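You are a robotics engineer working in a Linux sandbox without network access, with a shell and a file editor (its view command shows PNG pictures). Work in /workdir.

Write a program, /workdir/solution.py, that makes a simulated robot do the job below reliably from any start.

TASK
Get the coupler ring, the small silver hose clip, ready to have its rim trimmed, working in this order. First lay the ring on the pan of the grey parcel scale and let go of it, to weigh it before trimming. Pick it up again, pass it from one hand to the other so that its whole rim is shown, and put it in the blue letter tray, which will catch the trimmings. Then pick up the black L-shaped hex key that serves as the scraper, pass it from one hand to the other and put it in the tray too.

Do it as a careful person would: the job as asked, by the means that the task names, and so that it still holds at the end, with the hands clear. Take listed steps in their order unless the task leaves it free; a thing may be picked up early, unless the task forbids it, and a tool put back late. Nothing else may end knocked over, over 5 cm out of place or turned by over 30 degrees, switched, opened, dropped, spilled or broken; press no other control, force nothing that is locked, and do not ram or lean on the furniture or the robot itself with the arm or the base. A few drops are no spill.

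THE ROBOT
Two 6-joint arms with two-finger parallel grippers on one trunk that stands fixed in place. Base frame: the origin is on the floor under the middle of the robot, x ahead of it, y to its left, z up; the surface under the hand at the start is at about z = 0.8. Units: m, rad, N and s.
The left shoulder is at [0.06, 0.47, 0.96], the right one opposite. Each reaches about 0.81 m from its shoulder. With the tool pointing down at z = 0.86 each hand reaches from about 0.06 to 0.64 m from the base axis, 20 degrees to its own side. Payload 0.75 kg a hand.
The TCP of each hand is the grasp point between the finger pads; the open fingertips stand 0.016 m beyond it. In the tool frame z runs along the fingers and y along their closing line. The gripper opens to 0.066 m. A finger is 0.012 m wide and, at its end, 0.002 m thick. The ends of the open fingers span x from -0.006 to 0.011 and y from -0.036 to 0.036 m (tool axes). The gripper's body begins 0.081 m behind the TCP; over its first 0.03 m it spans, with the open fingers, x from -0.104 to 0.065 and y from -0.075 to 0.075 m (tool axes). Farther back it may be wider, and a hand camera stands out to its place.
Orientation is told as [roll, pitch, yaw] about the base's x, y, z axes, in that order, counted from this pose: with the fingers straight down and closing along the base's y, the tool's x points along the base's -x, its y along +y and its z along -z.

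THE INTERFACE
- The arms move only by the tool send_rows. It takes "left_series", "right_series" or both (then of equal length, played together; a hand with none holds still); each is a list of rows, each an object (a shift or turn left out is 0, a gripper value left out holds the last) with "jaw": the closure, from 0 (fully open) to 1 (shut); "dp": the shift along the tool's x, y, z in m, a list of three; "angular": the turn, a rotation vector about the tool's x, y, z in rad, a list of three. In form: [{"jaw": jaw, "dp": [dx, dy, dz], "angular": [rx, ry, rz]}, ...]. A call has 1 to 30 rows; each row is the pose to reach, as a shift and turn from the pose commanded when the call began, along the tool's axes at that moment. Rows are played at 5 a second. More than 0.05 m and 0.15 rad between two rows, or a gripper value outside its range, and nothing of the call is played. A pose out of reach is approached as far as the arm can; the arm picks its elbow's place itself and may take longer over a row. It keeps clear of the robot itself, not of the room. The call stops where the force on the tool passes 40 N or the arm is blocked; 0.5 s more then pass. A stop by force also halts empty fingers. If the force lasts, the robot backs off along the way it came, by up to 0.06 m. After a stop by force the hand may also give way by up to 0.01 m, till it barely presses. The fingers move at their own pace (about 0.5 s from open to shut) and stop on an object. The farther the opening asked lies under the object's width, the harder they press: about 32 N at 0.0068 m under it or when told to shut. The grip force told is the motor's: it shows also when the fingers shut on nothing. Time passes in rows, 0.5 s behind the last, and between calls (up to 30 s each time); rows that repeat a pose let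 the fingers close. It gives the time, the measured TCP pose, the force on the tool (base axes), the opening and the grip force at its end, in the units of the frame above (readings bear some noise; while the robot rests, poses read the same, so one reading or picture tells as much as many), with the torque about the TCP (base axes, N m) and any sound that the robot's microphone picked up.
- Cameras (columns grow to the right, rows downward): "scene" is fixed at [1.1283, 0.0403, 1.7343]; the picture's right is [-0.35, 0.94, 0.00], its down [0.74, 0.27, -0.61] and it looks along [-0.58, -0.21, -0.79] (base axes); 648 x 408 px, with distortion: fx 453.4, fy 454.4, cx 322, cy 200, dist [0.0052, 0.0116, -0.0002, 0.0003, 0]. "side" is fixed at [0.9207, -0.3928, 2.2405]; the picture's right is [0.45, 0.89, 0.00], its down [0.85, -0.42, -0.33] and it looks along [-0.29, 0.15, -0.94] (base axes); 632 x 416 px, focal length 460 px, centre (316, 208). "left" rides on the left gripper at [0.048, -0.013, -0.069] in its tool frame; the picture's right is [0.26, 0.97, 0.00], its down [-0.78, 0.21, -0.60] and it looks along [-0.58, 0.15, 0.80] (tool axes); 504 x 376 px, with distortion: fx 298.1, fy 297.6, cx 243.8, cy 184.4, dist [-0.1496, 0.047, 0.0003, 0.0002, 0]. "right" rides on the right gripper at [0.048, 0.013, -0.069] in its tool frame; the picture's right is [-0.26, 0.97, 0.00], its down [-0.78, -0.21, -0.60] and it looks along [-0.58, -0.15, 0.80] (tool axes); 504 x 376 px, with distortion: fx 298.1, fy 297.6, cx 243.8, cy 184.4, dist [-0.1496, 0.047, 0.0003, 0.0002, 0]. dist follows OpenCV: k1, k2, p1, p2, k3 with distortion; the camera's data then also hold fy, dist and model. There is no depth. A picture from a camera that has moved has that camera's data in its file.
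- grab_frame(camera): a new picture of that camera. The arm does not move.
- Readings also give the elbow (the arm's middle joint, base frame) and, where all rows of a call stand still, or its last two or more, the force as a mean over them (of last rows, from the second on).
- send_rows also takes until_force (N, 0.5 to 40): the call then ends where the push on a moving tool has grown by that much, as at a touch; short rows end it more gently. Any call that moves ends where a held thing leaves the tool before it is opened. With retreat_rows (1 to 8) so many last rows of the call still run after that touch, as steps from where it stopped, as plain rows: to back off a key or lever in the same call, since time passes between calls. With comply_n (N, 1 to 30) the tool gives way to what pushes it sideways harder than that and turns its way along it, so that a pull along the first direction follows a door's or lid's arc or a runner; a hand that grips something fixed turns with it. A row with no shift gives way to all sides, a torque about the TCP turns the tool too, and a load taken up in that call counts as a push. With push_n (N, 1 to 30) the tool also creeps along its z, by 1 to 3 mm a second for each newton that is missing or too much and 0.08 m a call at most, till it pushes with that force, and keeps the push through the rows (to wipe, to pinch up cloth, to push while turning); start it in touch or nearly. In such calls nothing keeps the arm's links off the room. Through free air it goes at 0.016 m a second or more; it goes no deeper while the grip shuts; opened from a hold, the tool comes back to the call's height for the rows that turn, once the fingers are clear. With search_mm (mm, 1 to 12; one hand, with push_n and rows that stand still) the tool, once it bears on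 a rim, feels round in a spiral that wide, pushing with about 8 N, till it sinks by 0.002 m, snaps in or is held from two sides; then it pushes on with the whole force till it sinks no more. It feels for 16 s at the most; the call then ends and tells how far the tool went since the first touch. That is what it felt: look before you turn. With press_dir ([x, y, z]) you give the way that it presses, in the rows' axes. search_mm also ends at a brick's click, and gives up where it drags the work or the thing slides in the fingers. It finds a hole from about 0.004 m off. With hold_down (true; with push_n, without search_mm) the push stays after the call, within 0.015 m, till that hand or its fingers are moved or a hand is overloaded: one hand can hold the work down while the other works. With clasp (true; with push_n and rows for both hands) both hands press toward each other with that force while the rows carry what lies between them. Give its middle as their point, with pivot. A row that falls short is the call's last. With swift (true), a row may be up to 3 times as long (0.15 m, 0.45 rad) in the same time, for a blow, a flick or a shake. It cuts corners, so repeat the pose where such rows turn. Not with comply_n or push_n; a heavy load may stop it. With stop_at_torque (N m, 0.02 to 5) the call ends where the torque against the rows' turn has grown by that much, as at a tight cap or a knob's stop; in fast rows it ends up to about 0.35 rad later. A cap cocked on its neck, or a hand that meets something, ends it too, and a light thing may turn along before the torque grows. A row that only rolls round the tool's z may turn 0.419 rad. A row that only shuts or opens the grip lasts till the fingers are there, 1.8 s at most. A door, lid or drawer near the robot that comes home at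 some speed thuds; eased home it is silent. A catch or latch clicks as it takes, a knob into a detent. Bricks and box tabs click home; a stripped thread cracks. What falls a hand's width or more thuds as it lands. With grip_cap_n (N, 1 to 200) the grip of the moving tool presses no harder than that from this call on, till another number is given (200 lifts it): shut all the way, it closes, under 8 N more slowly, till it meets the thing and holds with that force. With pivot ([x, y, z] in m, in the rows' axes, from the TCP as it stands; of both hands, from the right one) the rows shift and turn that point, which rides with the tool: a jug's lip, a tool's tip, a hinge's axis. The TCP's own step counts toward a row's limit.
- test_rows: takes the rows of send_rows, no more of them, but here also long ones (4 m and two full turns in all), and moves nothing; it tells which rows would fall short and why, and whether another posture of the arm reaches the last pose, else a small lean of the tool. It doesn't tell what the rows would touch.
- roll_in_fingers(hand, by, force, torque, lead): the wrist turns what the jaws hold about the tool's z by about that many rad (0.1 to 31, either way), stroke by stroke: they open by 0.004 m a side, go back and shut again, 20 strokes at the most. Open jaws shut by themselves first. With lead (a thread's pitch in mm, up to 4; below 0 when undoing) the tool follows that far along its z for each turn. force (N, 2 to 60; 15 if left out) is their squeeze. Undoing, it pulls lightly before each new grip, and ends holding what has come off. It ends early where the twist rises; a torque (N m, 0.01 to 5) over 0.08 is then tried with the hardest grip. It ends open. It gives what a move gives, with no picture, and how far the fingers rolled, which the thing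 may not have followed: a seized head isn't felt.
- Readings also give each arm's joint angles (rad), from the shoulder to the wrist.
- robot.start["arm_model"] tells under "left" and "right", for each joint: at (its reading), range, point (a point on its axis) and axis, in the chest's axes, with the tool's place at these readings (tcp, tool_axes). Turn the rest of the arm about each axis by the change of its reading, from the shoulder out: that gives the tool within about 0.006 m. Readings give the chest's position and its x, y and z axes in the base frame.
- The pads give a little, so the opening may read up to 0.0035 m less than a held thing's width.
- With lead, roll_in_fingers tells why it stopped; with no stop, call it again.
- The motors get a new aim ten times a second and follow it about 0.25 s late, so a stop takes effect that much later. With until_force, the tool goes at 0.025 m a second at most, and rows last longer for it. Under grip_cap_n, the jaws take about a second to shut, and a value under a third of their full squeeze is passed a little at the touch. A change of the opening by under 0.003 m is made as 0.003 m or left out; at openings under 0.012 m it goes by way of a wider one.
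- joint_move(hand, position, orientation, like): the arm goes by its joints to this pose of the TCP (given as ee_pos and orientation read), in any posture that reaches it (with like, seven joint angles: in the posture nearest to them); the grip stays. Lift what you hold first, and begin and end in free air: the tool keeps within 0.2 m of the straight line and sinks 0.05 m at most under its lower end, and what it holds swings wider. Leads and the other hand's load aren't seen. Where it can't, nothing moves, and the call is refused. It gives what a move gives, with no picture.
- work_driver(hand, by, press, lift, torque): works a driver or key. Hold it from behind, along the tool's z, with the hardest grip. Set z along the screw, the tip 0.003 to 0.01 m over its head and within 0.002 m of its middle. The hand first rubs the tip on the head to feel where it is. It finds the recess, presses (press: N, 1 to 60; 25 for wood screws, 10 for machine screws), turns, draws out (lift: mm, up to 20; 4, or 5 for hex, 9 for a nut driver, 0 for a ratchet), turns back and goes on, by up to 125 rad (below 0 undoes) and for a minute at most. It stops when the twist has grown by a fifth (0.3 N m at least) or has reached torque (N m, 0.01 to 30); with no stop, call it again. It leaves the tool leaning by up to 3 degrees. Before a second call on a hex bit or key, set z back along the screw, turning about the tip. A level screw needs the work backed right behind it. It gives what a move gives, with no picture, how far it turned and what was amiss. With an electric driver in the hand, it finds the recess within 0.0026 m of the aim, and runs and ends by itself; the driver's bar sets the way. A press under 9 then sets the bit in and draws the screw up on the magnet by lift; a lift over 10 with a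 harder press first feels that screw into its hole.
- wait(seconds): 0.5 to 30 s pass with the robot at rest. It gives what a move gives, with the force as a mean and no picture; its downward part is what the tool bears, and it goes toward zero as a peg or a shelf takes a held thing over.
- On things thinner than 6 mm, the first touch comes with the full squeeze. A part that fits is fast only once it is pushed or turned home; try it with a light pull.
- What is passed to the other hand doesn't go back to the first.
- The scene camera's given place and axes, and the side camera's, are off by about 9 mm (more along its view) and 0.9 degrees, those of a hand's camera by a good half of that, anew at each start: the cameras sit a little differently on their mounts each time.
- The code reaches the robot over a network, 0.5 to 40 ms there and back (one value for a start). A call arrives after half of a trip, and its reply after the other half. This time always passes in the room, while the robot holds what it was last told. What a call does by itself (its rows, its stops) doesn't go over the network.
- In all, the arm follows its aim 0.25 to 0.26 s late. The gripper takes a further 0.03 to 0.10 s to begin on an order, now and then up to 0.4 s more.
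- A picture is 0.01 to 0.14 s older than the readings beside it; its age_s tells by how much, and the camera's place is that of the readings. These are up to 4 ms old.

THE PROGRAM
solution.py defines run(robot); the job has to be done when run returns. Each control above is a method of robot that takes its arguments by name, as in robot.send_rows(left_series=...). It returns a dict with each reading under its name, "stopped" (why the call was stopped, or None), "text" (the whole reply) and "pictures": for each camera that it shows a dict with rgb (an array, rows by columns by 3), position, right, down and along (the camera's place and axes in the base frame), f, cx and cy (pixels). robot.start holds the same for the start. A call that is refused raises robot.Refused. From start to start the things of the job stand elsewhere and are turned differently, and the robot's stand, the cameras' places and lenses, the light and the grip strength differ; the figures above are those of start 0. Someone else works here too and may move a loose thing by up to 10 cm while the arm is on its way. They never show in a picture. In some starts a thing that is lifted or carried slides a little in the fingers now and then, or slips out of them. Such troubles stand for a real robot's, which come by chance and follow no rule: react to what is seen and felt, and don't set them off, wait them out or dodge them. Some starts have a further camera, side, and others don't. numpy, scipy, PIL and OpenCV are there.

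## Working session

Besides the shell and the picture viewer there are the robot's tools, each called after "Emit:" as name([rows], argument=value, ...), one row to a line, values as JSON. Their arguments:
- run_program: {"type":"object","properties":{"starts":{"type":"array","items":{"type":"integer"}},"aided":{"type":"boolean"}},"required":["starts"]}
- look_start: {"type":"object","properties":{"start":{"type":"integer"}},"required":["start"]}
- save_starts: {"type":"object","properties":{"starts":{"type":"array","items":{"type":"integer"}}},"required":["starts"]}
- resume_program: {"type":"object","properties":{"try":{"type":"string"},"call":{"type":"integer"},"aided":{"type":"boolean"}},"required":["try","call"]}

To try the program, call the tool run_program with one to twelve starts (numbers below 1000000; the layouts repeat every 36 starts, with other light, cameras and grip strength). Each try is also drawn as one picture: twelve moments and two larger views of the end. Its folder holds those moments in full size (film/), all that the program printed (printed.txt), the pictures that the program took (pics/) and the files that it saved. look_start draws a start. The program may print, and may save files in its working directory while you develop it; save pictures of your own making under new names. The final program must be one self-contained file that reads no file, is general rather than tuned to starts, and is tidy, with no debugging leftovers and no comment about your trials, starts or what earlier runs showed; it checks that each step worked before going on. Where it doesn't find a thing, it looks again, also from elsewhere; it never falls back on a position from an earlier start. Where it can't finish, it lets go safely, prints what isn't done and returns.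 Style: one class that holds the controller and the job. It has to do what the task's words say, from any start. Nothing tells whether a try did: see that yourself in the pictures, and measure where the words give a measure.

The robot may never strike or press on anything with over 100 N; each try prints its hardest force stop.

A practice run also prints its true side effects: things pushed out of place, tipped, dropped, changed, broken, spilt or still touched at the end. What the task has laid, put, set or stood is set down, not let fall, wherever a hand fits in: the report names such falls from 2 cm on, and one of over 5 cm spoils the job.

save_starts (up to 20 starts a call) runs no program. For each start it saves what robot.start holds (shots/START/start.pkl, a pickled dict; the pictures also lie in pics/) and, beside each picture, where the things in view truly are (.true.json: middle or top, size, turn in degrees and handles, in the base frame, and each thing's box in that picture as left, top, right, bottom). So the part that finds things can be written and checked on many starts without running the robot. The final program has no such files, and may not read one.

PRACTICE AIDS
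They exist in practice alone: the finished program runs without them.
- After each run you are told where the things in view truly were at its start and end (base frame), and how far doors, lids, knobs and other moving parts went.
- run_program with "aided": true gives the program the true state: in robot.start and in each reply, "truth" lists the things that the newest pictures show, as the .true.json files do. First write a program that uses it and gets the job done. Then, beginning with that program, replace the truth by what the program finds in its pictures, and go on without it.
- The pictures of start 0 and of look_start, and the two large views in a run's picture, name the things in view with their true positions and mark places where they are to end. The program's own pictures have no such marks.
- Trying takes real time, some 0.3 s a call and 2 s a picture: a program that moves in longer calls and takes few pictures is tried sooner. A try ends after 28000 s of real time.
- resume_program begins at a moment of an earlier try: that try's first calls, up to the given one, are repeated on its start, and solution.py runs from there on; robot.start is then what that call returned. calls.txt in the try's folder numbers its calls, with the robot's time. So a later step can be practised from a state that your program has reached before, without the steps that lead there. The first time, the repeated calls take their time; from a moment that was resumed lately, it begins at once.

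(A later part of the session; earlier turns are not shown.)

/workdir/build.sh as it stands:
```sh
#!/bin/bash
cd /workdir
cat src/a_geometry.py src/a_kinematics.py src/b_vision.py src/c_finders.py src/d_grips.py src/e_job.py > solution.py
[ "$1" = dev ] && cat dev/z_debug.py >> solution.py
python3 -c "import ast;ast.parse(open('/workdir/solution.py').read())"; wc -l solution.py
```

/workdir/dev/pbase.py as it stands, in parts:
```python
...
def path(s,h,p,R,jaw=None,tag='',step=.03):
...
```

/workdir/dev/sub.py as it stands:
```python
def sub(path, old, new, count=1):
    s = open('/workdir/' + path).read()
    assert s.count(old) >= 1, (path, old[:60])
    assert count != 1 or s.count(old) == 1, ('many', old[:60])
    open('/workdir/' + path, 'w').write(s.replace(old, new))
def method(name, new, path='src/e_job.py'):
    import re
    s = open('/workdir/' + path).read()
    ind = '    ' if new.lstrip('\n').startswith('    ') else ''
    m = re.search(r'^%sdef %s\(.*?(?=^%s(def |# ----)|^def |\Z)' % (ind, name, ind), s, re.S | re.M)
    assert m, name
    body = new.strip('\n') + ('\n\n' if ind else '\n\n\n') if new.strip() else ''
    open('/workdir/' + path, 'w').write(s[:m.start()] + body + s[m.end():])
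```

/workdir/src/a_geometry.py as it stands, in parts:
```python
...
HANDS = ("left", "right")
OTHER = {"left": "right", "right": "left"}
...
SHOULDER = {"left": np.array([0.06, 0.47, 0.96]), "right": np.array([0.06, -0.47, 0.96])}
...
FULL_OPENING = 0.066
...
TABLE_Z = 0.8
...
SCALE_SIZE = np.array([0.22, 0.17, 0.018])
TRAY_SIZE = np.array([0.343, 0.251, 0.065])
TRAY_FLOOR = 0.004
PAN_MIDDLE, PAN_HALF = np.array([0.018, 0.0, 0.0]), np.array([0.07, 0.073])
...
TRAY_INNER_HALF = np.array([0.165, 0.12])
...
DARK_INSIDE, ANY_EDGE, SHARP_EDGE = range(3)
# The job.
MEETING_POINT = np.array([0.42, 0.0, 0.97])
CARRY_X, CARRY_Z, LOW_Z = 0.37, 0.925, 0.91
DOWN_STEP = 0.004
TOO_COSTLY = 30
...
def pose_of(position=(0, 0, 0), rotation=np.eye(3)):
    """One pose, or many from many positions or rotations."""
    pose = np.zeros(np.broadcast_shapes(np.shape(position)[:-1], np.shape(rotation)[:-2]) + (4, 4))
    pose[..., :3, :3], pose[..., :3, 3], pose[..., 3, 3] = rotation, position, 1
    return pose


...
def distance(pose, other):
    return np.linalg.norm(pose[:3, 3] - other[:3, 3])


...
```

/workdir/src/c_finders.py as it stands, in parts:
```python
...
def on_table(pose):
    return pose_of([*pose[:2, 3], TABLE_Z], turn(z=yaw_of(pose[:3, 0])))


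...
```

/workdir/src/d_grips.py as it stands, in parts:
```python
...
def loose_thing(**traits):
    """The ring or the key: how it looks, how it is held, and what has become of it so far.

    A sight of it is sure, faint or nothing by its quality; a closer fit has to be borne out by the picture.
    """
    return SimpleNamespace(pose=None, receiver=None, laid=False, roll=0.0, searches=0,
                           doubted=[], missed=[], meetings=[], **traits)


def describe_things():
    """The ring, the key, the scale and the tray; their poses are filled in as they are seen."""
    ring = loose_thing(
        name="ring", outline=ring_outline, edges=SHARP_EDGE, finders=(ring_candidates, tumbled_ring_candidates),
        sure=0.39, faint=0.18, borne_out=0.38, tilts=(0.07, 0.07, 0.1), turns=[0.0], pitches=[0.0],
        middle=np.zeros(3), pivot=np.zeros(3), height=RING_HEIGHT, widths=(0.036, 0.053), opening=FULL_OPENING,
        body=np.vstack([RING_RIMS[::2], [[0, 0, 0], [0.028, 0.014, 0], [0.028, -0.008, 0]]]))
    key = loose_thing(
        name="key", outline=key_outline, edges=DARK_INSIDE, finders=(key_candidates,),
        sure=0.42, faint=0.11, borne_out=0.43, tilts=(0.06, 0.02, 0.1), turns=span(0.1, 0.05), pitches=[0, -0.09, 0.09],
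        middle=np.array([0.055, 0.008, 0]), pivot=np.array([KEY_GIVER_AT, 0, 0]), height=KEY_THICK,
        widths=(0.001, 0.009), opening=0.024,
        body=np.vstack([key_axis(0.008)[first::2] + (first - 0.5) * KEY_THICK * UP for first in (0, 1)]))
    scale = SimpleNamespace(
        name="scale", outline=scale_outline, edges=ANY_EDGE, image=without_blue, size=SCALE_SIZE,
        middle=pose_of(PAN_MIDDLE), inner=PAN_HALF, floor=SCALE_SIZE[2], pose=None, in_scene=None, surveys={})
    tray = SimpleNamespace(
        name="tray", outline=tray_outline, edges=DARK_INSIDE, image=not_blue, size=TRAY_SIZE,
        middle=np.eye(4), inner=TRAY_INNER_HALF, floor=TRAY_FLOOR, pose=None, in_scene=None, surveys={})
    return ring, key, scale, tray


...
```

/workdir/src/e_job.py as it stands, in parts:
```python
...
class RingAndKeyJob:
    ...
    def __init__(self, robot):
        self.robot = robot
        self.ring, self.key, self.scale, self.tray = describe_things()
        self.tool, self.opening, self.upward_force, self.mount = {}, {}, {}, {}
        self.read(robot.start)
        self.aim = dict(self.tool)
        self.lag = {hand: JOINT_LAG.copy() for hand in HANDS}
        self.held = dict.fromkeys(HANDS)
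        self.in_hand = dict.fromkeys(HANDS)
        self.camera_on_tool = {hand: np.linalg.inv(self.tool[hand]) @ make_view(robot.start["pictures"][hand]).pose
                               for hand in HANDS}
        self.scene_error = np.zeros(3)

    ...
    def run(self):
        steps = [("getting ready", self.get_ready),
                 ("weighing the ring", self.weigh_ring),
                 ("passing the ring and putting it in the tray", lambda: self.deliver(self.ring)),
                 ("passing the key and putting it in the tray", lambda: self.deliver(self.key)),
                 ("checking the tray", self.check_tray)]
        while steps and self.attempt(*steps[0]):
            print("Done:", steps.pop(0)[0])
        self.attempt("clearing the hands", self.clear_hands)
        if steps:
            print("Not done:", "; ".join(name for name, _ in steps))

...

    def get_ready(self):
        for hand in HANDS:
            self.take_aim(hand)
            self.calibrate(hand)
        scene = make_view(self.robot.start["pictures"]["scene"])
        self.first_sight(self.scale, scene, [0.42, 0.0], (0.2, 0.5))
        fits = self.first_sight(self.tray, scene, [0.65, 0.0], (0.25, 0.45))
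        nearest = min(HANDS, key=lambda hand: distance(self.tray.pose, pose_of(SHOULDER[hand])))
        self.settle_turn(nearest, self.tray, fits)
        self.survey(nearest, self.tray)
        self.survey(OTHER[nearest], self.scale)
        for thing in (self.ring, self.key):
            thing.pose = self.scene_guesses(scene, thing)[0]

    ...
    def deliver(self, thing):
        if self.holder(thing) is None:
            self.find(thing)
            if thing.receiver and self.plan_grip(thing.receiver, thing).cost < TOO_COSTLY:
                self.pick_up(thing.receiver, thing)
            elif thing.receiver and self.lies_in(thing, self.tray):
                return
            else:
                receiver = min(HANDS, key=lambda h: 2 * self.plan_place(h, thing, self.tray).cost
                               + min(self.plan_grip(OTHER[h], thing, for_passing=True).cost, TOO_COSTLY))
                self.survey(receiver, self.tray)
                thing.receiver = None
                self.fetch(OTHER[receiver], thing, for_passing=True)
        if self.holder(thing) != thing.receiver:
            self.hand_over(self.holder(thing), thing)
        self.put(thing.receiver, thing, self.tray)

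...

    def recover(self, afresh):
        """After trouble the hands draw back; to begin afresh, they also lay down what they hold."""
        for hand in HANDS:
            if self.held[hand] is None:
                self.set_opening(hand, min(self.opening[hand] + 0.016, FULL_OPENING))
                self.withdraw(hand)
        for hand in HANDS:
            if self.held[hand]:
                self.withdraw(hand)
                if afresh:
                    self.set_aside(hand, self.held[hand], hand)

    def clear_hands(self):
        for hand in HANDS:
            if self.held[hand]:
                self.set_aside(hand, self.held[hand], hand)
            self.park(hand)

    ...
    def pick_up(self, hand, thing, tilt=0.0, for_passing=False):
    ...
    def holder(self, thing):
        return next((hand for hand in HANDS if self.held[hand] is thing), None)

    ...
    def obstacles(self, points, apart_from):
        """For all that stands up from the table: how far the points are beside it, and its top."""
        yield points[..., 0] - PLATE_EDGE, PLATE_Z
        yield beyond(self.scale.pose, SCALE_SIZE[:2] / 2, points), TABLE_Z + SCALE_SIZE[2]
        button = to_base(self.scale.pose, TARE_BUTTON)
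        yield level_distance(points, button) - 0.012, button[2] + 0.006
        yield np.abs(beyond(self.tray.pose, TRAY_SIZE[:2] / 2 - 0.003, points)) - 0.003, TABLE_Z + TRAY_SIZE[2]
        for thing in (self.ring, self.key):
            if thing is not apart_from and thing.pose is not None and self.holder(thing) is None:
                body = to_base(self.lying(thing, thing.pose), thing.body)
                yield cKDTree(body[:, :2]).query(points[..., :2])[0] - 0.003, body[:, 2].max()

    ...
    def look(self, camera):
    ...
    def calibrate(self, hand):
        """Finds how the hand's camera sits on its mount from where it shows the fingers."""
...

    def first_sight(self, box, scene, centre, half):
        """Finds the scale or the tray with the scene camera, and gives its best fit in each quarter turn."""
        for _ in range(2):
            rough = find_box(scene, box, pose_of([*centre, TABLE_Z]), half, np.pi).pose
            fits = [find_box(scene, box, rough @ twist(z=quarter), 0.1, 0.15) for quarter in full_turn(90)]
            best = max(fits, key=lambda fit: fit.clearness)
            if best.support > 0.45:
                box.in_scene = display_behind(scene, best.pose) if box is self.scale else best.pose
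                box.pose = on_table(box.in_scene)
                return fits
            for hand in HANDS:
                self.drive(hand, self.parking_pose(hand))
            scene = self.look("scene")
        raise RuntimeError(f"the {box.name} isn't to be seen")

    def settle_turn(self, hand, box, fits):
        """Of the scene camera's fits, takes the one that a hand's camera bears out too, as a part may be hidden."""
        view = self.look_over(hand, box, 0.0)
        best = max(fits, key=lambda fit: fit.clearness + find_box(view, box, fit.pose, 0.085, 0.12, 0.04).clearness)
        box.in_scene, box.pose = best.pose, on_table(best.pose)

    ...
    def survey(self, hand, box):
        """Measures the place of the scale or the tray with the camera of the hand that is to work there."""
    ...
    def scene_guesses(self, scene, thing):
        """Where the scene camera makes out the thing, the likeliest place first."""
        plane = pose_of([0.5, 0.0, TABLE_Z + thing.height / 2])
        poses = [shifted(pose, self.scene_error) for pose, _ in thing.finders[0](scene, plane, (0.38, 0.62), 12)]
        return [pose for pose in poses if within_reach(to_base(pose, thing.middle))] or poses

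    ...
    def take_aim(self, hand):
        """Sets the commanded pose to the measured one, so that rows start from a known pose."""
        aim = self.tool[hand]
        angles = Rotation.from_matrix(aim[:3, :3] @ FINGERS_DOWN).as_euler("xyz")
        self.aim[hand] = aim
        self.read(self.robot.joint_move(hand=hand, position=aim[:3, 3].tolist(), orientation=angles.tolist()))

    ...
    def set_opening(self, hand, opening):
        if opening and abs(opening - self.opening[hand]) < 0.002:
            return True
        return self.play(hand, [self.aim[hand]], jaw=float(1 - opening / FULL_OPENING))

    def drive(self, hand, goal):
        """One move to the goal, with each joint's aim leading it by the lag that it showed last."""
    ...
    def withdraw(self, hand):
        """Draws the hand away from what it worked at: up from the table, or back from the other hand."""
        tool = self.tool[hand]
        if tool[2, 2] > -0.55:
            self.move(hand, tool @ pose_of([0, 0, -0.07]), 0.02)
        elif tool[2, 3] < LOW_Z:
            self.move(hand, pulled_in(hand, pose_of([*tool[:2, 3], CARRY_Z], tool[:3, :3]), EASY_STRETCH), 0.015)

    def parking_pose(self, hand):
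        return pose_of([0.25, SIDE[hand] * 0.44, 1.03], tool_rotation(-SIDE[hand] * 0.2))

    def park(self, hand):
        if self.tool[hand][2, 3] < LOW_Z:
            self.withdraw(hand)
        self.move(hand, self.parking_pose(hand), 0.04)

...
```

```bash
cd /workdir; python3 - <<'EOF'
import sys; sys.path.insert(0,'dev')
from sub import *
sub('src/d_grips.py','''    return SimpleNamespace(pose=None, receiver=None, laid=False, roll=0.0, searches=0,
                           doubted=[], missed=[], meetings=[], **traits)
''','''    return SimpleNamespace(pose=pose_of(FAR_AWAY), receiver=None, laid=False, roll=0.0, searches=0,
                           doubted=[], missed=[], meetings=[], **traits)


def standing_box(**traits):
    """The scale or the tray, with its pose as the scene camera and as each hand has measured it."""
    return SimpleNamespace(pose=pose_of(FAR_AWAY), in_scene=None, surveys={}, **traits)
''')
sub('src/d_grips.py','''    scale = SimpleNamespace(
        name="scale", outline=scale_outline, edges=ANY_EDGE, image=without_blue, size=SCALE_SIZE,
        middle=pose_of(PAN_MIDDLE), inner=PAN_HALF, floor=SCALE_SIZE[2], pose=None, in_scene=None, surveys={})
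    tray = SimpleNamespace(
        name="tray", outline=tray_outline, edges=DARK_INSIDE, image=not_blue, size=TRAY_SIZE,
        middle=np.eye(4), inner=TRAY_INNER_HALF, floor=TRAY_FLOOR, pose=None, in_scene=None, surveys={})
''','''    scale = standing_box(name="scale", outline=scale_outline, edges=ANY_EDGE, image=without_blue, size=SCALE_SIZE,
                         middle=pose_of(PAN_MIDDLE), inner=PAN_HALF, floor=SCALE_SIZE[2])
    tray = standing_box(name="tray", outline=tray_outline, edges=DARK_INSIDE, image=not_blue, size=TRAY_SIZE,
                        middle=np.eye(4), inner=TRAY_INNER_HALF, floor=TRAY_FLOOR)
''')
sub('src/d_grips.py','their poses are filled in as they are seen.','they count as far away till they have been seen.')
sub('src/a_geometry.py','''MEETING_POINT = np.array([0.42, 0.0, 0.97])
''','''MEETING_POINT = np.array([0.42, 0.0, 0.97])
FAR_AWAY = np.array([9.0, 0.0, TABLE_Z])
''')
sub('src/e_job.py','if thing is not apart_from and thing.pose is not None and self.holder(thing) is None:','if thing is not apart_from and self.holder(thing) is None:')
sub('src/e_job.py','''        self.tool, self.opening, self.upward_force, self.mount = {}, {}, {}, {}
''','''        self.tool, self.opening, self.upward_force = {}, {}, {}
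''')
sub('src/e_job.py','''        self.held = dict.fromkeys(HANDS)
        self.in_hand = dict.fromkeys(HANDS)
''','''        self.held, self.in_hand, self.mount = (dict.fromkeys(HANDS) for _ in range(3))
''')
method('get_ready','''
    def get_ready(self):
        for hand in HANDS:
            self.take_aim(hand)
            self.calibrate(hand)
        scene = self.look("scene")
        self.find_boxes(scene)
        for thing in (self.ring, self.key):
            thing.pose = self.scene_guesses(scene, thing)[0]
''')
method('recover','''
    def recover(self, afresh):
        """After trouble the hands draw back; to begin afresh, they lay down what they hold and look about."""
        for hand in HANDS:
            if self.held[hand] is None:
                self.set_opening(hand, min(self.opening[hand] + 0.016, FULL_OPENING))
                self.withdraw(hand)
        for hand in HANDS:
            if self.held[hand]:
                self.withdraw(hand)
        if afresh:
            self.clear_hands()
            self.find_boxes(self.look("scene"))
''')
sub('src/e_job.py','''    def first_sight(self, box, scene, centre, half):
''','''    def find_boxes(self, scene):
        """Finds the scale and the tray with the scene camera, and sees each of them with a hand's camera too."""
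        self.first_sight(self.scale, scene, [0.42, 0.0], (0.2, 0.5))
        fits = self.first_sight(self.tray, scene, [0.65, 0.0], (0.25, 0.45))
        nearest = min(HANDS, key=lambda hand: distance(self.tray.pose, pose_of(SHOULDER[hand])))
        self.settle_turn(nearest, self.tray, fits)
        self.survey(nearest, self.tray)
        self.survey(OTHER[nearest], self.scale)

    def first_sight(self, box, scene, centre, half):
''')
sub('src/e_job.py','''                box.pose = on_table(box.in_scene)
                return fits
            for hand in HANDS:
                self.drive(hand, self.parking_pose(hand))
''','''                box.pose, box.surveys = on_table(box.in_scene), {}
                return fits
            for hand in HANDS:
                self.park(hand)
''')
EOF
cat dev/mock.py | head -120; cat dev/z_debug.py
```

```text
"""Crude kinematic stand-in with drawn pictures: catches crashes and logic faults. usage: mock.py layout [slip call numbers]"""
import sys; sys.path.insert(0,'/workdir/dev')
from lib import *
import runpy
cv2.setNumThreads(1)
class Mock:
    class Refused(Exception): pass
    def __init__(s,i,slips):
        s.start=start(i); T=truths(i); s.slips=slips; s.n=0; s.grasps=0; s.rng=np.random.default_rng(i)
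        s.tool={h:tool_of(s.start,h) for h in HANDS}; s.aim=dict(s.tool); s.w={h:.066 for h in HANDS}; s.hold={h:None for h in HANDS}
        s.cam={h:np.linalg.inv(s.tool[h])@make_view(s.start['pictures'][h]).pose for h in HANDS}
        t=T['hose clip']; k=T['hex key']
        s.P=dict(ring=pose_of([*t['centre'][:2],.806],turn(z=np.radians(t['yaw']-90)))@pose_of([-.0035,0,0]),key=pose_of([*k['centre'][:2],.8025],turn(z=np.radians(k['yaw'])))@pose_of([-.0475,-.0155,0]))
        t=T['parcel scale']; s.scale=pose_of(t['centre'][:2]+[.8],turn(z=np.radians(t['yaw']+90)))
        t=T['rack letter tray']; s.tray=pose_of(t['top'][:2]+[.8],turn(z=np.radians(t['yaw']+90))); s.events=[]
    def floor(s,p): return .8+.018*(beyond(s.scale,SCALE_SIZE[:2]/2,p)<0)+.004*(beyond(s.tray,TRAY_SIZE[:2]/2,p)<0)
    def reply(s,text='clock:',stopped=None):
        r=dict(stopped=stopped,text=text,clock=s.n,pictures={}); s.n+=1
        for h in HANDS:
            r[h+'_ee_pos']=s.tool[h][:3,3].tolist(); r[h+'_orientation']=Rotation.from_matrix(s.tool[h][:3,:3]@FINGERS_DOWN).as_euler('xyz').tolist()
            r[h+'_gripper_width']=s.w[h]; r[h+'_wrist_force']=[0,0,0]
        return r
    def drop(s,h,jitter=0):
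        name=s.hold[h][0]; s.hold[h]=None
        if s.hold[OTHER[h]] and s.hold[OTHER[h]][0]==name: s.events.append(name+' passed'); return
        mid=to_base(s.P[name],[.05*(name=='key'),0,0]); P=shifted(levelled(s.P[name],mid),np.r_[s.rng.normal(0,1,2)*jitter,0]); mid=to_base(P,[.05*(name=='key'),0,0])
        s.P[name]=shifted(P,(s.floor(mid)+(.0025 if name=='key' else .006)-P[2,3])*UP); s.events.append('%s %s by %s on %.3f'%(name,'fell' if jitter else 'laid',h,s.floor(mid)))
        if jitter and name=='ring' and os.environ.get('EDGE'): s.P[name]=shifted(s.P[name]@pose_of(rotation=turn(x=np.pi/2)),.015*UP)
    def go(s,h,aim):
        R=s.P['ring']; t=to_base(s.tool[h],[PAD_MIDDLE,0,TIP_Z])
        if abs(R[2,2])<.1 and not any(s.hold.values()) and t[2]<R[2,3]+.02 and (np.abs(to_local(R,t))<[.03,.03,.012]).all():
            s.P['ring']=shifted(R@pose_of(rotation=turn(x=np.pi/2)),-.015*UP-.025*R[:3,2]*np.sign(to_local(R,t)[2])); s.events.append('tipped')
        s.aim[h]=aim; j=joints_for(h,aim); j0=joints_for(h,s.tool[h]); P=pose_for(h,np.clip(j0,j-JOINT_LAG[0],j-JOINT_LAG[1]))
        tips=to_base(P,finger_points(s.w[h])[:4]); P=shifted(P,max(0,(s.floor(tips)-tips[:,2]).max())*UP); s.tool[h]=P
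        if s.hold[h]: s.P[s.hold[h][0]]=P@s.hold[h][1]
    def joint_move(s,hand,position,orientation): s.go(hand,pose_of(position,Rotation.from_euler('xyz',orientation).as_matrix()@FINGERS_DOWN)); return s.reply()
    def wait(s,seconds): return s.reply()
    def send_rows(s,**kw):
        (k,rows),=kw.items(); h=k.split('_')[0]; a=last=s.aim[h]
        for r in rows:
            P=a@pose_of(r['dp'],turn(*r['angular'])); assert distance(P,last)<.0501 and angle_between(P,last)<.1501; last=P; s.go(h,P)
            if s.hold[h] and s.grasps in s.slips and s.tool[h][2,3]>.9:
                s.slips.remove(s.grasps); s.drop(h,.03); s.w[h]=0; return s.reply('left the tool clock:','left the tool')
        if 'jaw' in r:
            w=(1-r['jaw'])*.066
            if w==0:
                for name,P in s.P.items():
                    pts=to_local(s.tool[h],to_base(P,key_axis(.001) if name=='key' else [[0,0,0]]))
                    if ((np.abs(pts-[.0035,0,.006])<[.007,s.w[h]/2-(.02 if name=='ring' else 0),.0106]).all(1)).any():
                        w=.0044 if name=='key' else .04; s.hold[h]=(name,np.linalg.inv(s.tool[h])@P); s.grasps+=1
            elif s.hold[h]: s.drop(h)
            s.w[h]=w
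        return s.reply()
    def grab_frame(s,camera):
        p=dict(s.start['pictures'][camera]); s.n+=1
        if camera in HANDS:
            C=s.tool[camera]@s.cam[camera]; p.update(position=C[:3,3],right=C[:3,0],down=C[:3,1],along=C[:3,2])
        v=make_view(p); im=np.full((v.rgb.shape[0]*2,v.rgb.shape[1]*2,3),180,np.uint8)
        def poly(pts,c):
            if (to_local(v.pose,pts)[:,2]>.01).all(): cv2.fillConvexPoly(im,cv2.convexHull(np.int32(np.clip(project(v,pts)*2+.5,-3e3,3e3)*16)),c,cv2.LINE_AA,4)
        def slab(P,lo,hi,c,n=(8,8,1)):
            d=(np.array(hi)-lo)/n
            for o in grid(*map(np.arange,n)): poly(to_base(P,lo+(o+grid([0,1],[0,1],[0,1]))*d),c)
        a,b,c=SCALE_SIZE; slab(s.scale,[-a/2,-b/2,0],[a/2,b/2,c],(120,120,120)); slab(s.scale,[-.1,-.03,c],[-.075,.03,c],(200,220,200),(1,1,1))
        a,b,c=TRAY_SIZE/[2,2,1]; B=(50,80,150)
        for lo,hi in (([-a,-b,0],[a,b,.004]),([-a,-b,0],[a,-b,c]),([-a,b,0],[a,b,c]),([a,-b,0],[a,b,c])): slab(s.tray,lo,hi,B)
        ax=key_axis(.006); ball=unit(grid(*[[-1,0,1]]*3))*.0027
        for p0,p1 in zip(ax,ax[1:]): poly(to_base(s.P['key'],np.vstack([p0+ball,p1+ball])),(25,25,25))
        R=s.P['ring']; A=np.linspace(0,2*np.pi,49); Q=[grid([a0,a1],[-.0045,.0045]) for a0,a1 in zip(A,A[1:])]; Q=[to_base(R,np.c_[RING_RADIUS*np.cos(q[:,0]),RING_RADIUS*np.sin(q[:,0]),q[:,1]]) for q in Q]
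        for part in HOUSING: poly(to_base(R,part),(70,70,70))
        for q in Q: poly(q,(235,235,235))
        for q in Q: poly(q[1::2],(60,60,60)); poly(q[::2],(60,60,60))
        if camera in HANDS:
            for side in (-1,1): poly(to_base(s.tool[camera],finger_corners(side,s.w[camera])),(45,45,45))
        p['rgb']=np.uint8(np.clip(cv2.resize(im,None,fx=.5,fy=.5,interpolation=cv2.INTER_AREA)+s.rng.normal(0,2,v.rgb.shape),0,255))
        return dict(pictures={camera:p},text='')
if __name__=='__main__':
    i=int(sys.argv[1]); m=Mock(i,[int(a) for a in sys.argv[2:]]); m.start['pictures']['scene']=m.grab_frame('scene')['pictures']['scene']
    os.makedirs('/tmp/mock%d'%i,exist_ok=True); os.chdir('/tmp/mock%d'%i); os.system('rm -f *')
    runpy.run_path('/workdir/solution.py')['run'](m); print(i,'calls',m.n,m.events)


# ======== dev only ========
import pickle, time, os
np.set_printoptions(precision=4, suppress=True, linewidth=200)
LOG = []; VIEWS = []
import builtins
def print(*a):
    builtins.print(*a, file=open('dbg.txt', 'a'))
    if str(a[0]).startswith(('Trouble', 'Not done')): builtins.print(SPY.n, *a)
class Spy:
    def __init__(s, r): s.r = r; s.start = r.start; s.Refused = r.Refused; s.n = 0; s.truth = r.start.get('truth'); s.clock = 0
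    def __getattr__(s, name):
        def f(**kw):
            r = getattr(s.r, name)(**kw); s.n += 1
            s.truth = r.get('truth', s.truth); s.clock = r.get('clock', s.clock)
            t = r['text']
            if r.get('stopped') or (name != 'grab_frame' and not t.startswith('clock')) or 'heard' in t:
                print('   !! call', s.n, name, r.get('stopped'), '|', t[:t.find('clock:')][:250].replace('\n', ' '), [l for l in t.split('\n') if 'heard' in l])
            LOG.append((s.n, name, kw, {k: v for k, v in r.items() if k not in ('pictures', 'text')}))
            return r
        return f
def _draw(v, pose, ol, text):
    im = np.ascontiguousarray(np.uint8(v.rgb[..., ::-1])); im[v.free == 0] = im[v.free == 0] // 2 + np.uint8([30, 0, 30])
    for p in outline_pixels(v, pose, ol)[1]:
        if np.abs(p).max() < 3000: cv2.circle(im, tuple(np.int32(np.round(p))), 1, (0, 255, 0), -1)
    cv2.line(im, *[tuple(np.int32(np.clip(q, -3000, 3000))) for q in project(v, to_base(pose, [[0, 0, 0], [.012, 0, 0]]))], (0, 0, 255), 1)
    cv2.putText(im, text, (4, 368), 0, .55, (0, 255, 255), 2); cv2.imwrite('ov_%03d.jpg' % SPY.n, im)
def _rec(kind, view, what, fit, **kw):
    VIEWS.append(dict(cam=dict(focal=view.focal, centre=view.centre, dist=view.dist), n=SPY.n, kind=kind, what=what.name, pose=view.pose, rgb=np.uint8(view.rgb), free=view.free > 0, fit=fit.pose, support=fit.support, tool=dict(JOB.tool), truth=SPY.truth, **kw))
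_refit, _find_box = refit, find_box
def refit(view, thing, guesses, slack, tilts, image=None):
    import sys
    fit = _refit(view, thing, guesses, slack, tilts, image); expected = guesses[0]
    d = (to_base(fit.pose, thing.pivot) - to_base(expected, thing.pivot)) * 1e3
    P = housing_turn(view, fit.pose, .02) if thing.name == 'ring' else fit.pose
    print('  [%d] %s %s sup %.2f shown %.2f moved %s rot %s hturn %.0f' % (SPY.n, sys._getframe(1).f_code.co_name, thing.name, fit.support, fit.shown, d.round(1), np.degrees(rotation_vector(expected[:3, :3].T @ fit.pose[:3, :3])).round(0), np.degrees(yaw_of(expected[:3, :3].T @ P[:3, 0]))))
    _draw(view, P, thing.outline, '%d %.2f' % (SPY.n, fit.support)); _rec('refit', view, thing, fit, expected=expected, guesses=guesses, slack=slack, tilts=tilts)
    return fit
def find_box(view, box, *a):
    fit = _find_box(view, box, *a)
    print('  [%d] box %s sup %.2f shown %.2f at %s tilt %.1f' % (SPY.n, box.name, fit.support, fit.shown, fit.pose[:3, 3].round(3), np.degrees(np.arccos(fit.pose[2, 2]))))
    _draw(view, fit.pose, box.outline, '%d %.2f' % (SPY.n, fit.support)); _rec('box', view, box, fit, args=a)
    return fit
def _wrap(name, after=None):
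    f = getattr(RingAndKeyJob, name)
    def g(self, *a, **k):
        if not after: print('[%d] t%.0f %s %s' % (SPY.n, SPY.clock, name, ' '.join(getattr(x, 'name', x) for x in a if isinstance(x, str) or hasattr(x, 'name'))))
        r = f(self, *a, **k)
        if after: after(self, r, *a)
        return r
    setattr(RingAndKeyJob, name, g)
for _n in ('pick_up', 'hand_over', 'put', 'set_aside', 'find', 'survey', 'recover', 'tip_over'): _wrap(_n)
def _sight(self, fit, view, thing, spot):
    print('  [%d] sight %s q %.2f sup %.2f shown %.2f at %s off %s' % (SPY.n, thing.name, fit.quality, fit.support, fit.shown, to_base(fit.pose, thing.middle).round(3), ((to_base(fit.pose, thing.middle) - spot) * 1e3).round(0)))
    _draw(view, fit.pose, thing.outline, '%d q%.2f' % (SPY.n, fit.quality)); _rec('sight', view, thing, fit, spot=spot)
_wrap('sight', _sight)
def _touch(self, r, hand, goal, *a):
    print('  [%d] touched, off goal mm %s tilt %.0f' % (SPY.n, ((self.tool[hand] - goal)[:3, 3] * 1e3).round(1), np.degrees(np.arccos(min(1, -goal[2, 2])))))
_wrap('touch_down', _touch)
_wrap('grasp', lambda self, r, hand, thing, ih: print('  [%d] grasp w %.4f in hand %s' % (SPY.n, self.opening[hand], (ih[:3, 3] * 1e3).round(1))))
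_wrap('survey', lambda self, r, hand, box: print('    box now', box.pose[:2, 3].round(3)))
def _pp(self, plan, hand, thing, *a):
    if self.held[hand] is thing: print('  place cost %.1f tilt %.0f at %s' % (plan.cost, np.degrees(plan.tilt), plan.pose[:3, 3].round(3)))
_wrap('plan_place', _pp)
_mv = RingAndKeyJob.move
def _move(self, hand, goal, tol):
    n = SPY.n; _mv(self, hand, goal, tol); e = distance(self.tool[hand], pulled_in(hand, goal))
    if e > tol: print('    (move took %d calls, left %.1f mm of %.1f)' % (SPY.n - n, e * 1e3, tol * 1e3))
RingAndKeyJob.move = _move
def run(robot):
    global SPY, JOB
    SPY = Spy(robot); JOB = RingAndKeyJob(SPY); t = time.process_time()
    try: JOB.run()
    finally:
        print('calls', SPY.n, 'cpu', round(time.process_time() - t), 'lag', {h: (JOB.lag[h] * 1e3).round(0).tolist() for h in HANDS})
        pickle.dump(LOG, open('log.pkl', 'wb')); pickle.dump(VIEWS, open('views.pkl', 'wb'))
```

```bash
cd /workdir; python3 - <<'EOF'
import sys; sys.path.insert(0,'dev')
from sub import *
sub('src/e_job.py','''< TOO_COSTLY:
                self.pick_up(thing.receiver, thing)
''','''< TOO_COSTLY:
                self.survey(thing.receiver, self.tray)
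                self.pick_up(thing.receiver, thing)
''')
EOF
./build.sh dev && python3 dev/names.py && (python3 dev/mock.py 3 & python3 dev/mock.py 5 1 2 3; wait); grep -n "recover\|survey\|Trouble\|Done" /tmp/mock5/dbg.txt
```

```text
1727 solution.py
undefined set()
no such attr set() unused methods set()
unused set()
long lines 12
3 calls 187 ['ring laid by left on 0.818', 'ring passed', 'ring laid by right on 0.804', 'key passed', 'key laid by right on 0.804']
34 Trouble in weighing the ring: the ring slipped out of the left hand
55 Trouble in weighing the ring: the left hand shut to 0.0044 m, so not on the ring
75 Trouble in weighing the ring: the left hand shut to 0.0044 m, so not on the ring
102 Trouble in weighing the ring: the left hand shut to 0.0044 m, so not on the ring
123 Trouble in weighing the ring: the left hand shut to 0.0044 m, so not on the ring
144 Trouble in weighing the ring: the left hand shut to 0.0044 m, so not on the ring
172 Trouble in weighing the ring: the left hand shut to 0.0044 m, so not on the ring
192 Trouble in weighing the ring: the left hand shut to 0.0044 m, so not on the ring
213 Trouble in weighing the ring: the left hand shut to 0.0044 m, so not on the ring
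242 Trouble in weighing the ring: the left hand shut to 0.0044 m, so not on the ring
263 Trouble in weighing the ring: the left hand shut to 0.0044 m, so not on the ring
283 Trouble in weighing the ring: the left hand shut to 0.0044 m, so not on the ring
285 Not done: weighing the ring; passing the ring and putting it in the tray; passing the key and putting it in the tray; checking the tray
5 calls 286 ['ring fell by left on 0.800', 'key laid by left on 0.800', 'key laid by left on 0.800', 'key laid by left on 0.800', 'key laid by left on 0.800', 'key laid by left on 0.800', 'key laid by left on 0.800', 'key laid by left on 0.800', 'key laid by left on 0.800', 'key laid by left on 0.800', 'key laid by left on 0.800']
15:[8] t7 survey right tray
18:[9] t7 survey left scale
21:Done: getting ready
24:[14] t13 survey left scale
33:Trouble in weighing the ring: the ring slipped out of the left hand
34:[34] t34 recover 
37:[39] t38 survey left scale
44:Trouble in weighing the ring: the left hand shut to 0.0044 m, so not on the ring
45:[55] t55 recover 
48:[60] t59 survey left scale
55:Trouble in weighing the ring: the left hand shut to 0.0044 m, so not on the ring
56:[75] t75 recover 
71:[81] t80 survey right tray
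74:[82] t80 survey left scale
79:[88] t87 survey left scale
86:Trouble in weighing the ring: the left hand shut to 0.0044 m, so not on the ring
87:[102] t102 recover 
90:[107] t106 survey left scale
97:Trouble in weighing the ring: the left hand shut to 0.0044 m, so not on the ring
98:[123] t123 recover 
101:[128] t127 survey left scale
108:Trouble in weighing the ring: the left hand shut to 0.0044 m, so not on the ring
109:[144] t144 recover 
124:[150] t149 survey right tray
127:[151] t149 survey left scale
132:[157] t156 survey left scale
139:Trouble in weighing the ring: the left hand shut to 0.0044 m, so not on the ring
140:[172] t172 recover 
143:[177] t176 survey left scale
150:Trouble in weighing the ring: the left hand shut to 0.0044 m, so not on the ring
151:[192] t192 recover 
154:[197] t196 survey left scale
161:Trouble in weighing the ring: the left hand shut to 0.0044 m, so not on the ring
162:[213] t213 recover 
177:[220] t219 survey right tray
180:[221] t219 survey left scale
185:[227] t226 survey left scale
192:Trouble in weighing the ring: the left hand shut to 0.0044 m, so not on the ring
193:[242] t242 recover 
196:[247] t246 survey left scale
203:Trouble in weighing the ring: the left hand shut to 0.0044 m, so not on the ring
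204:[263] t263 recover 
207:[268] t267 survey left scale
214:Trouble in weighing the ring: the left hand shut to 0.0044 m, so not on the ring
```

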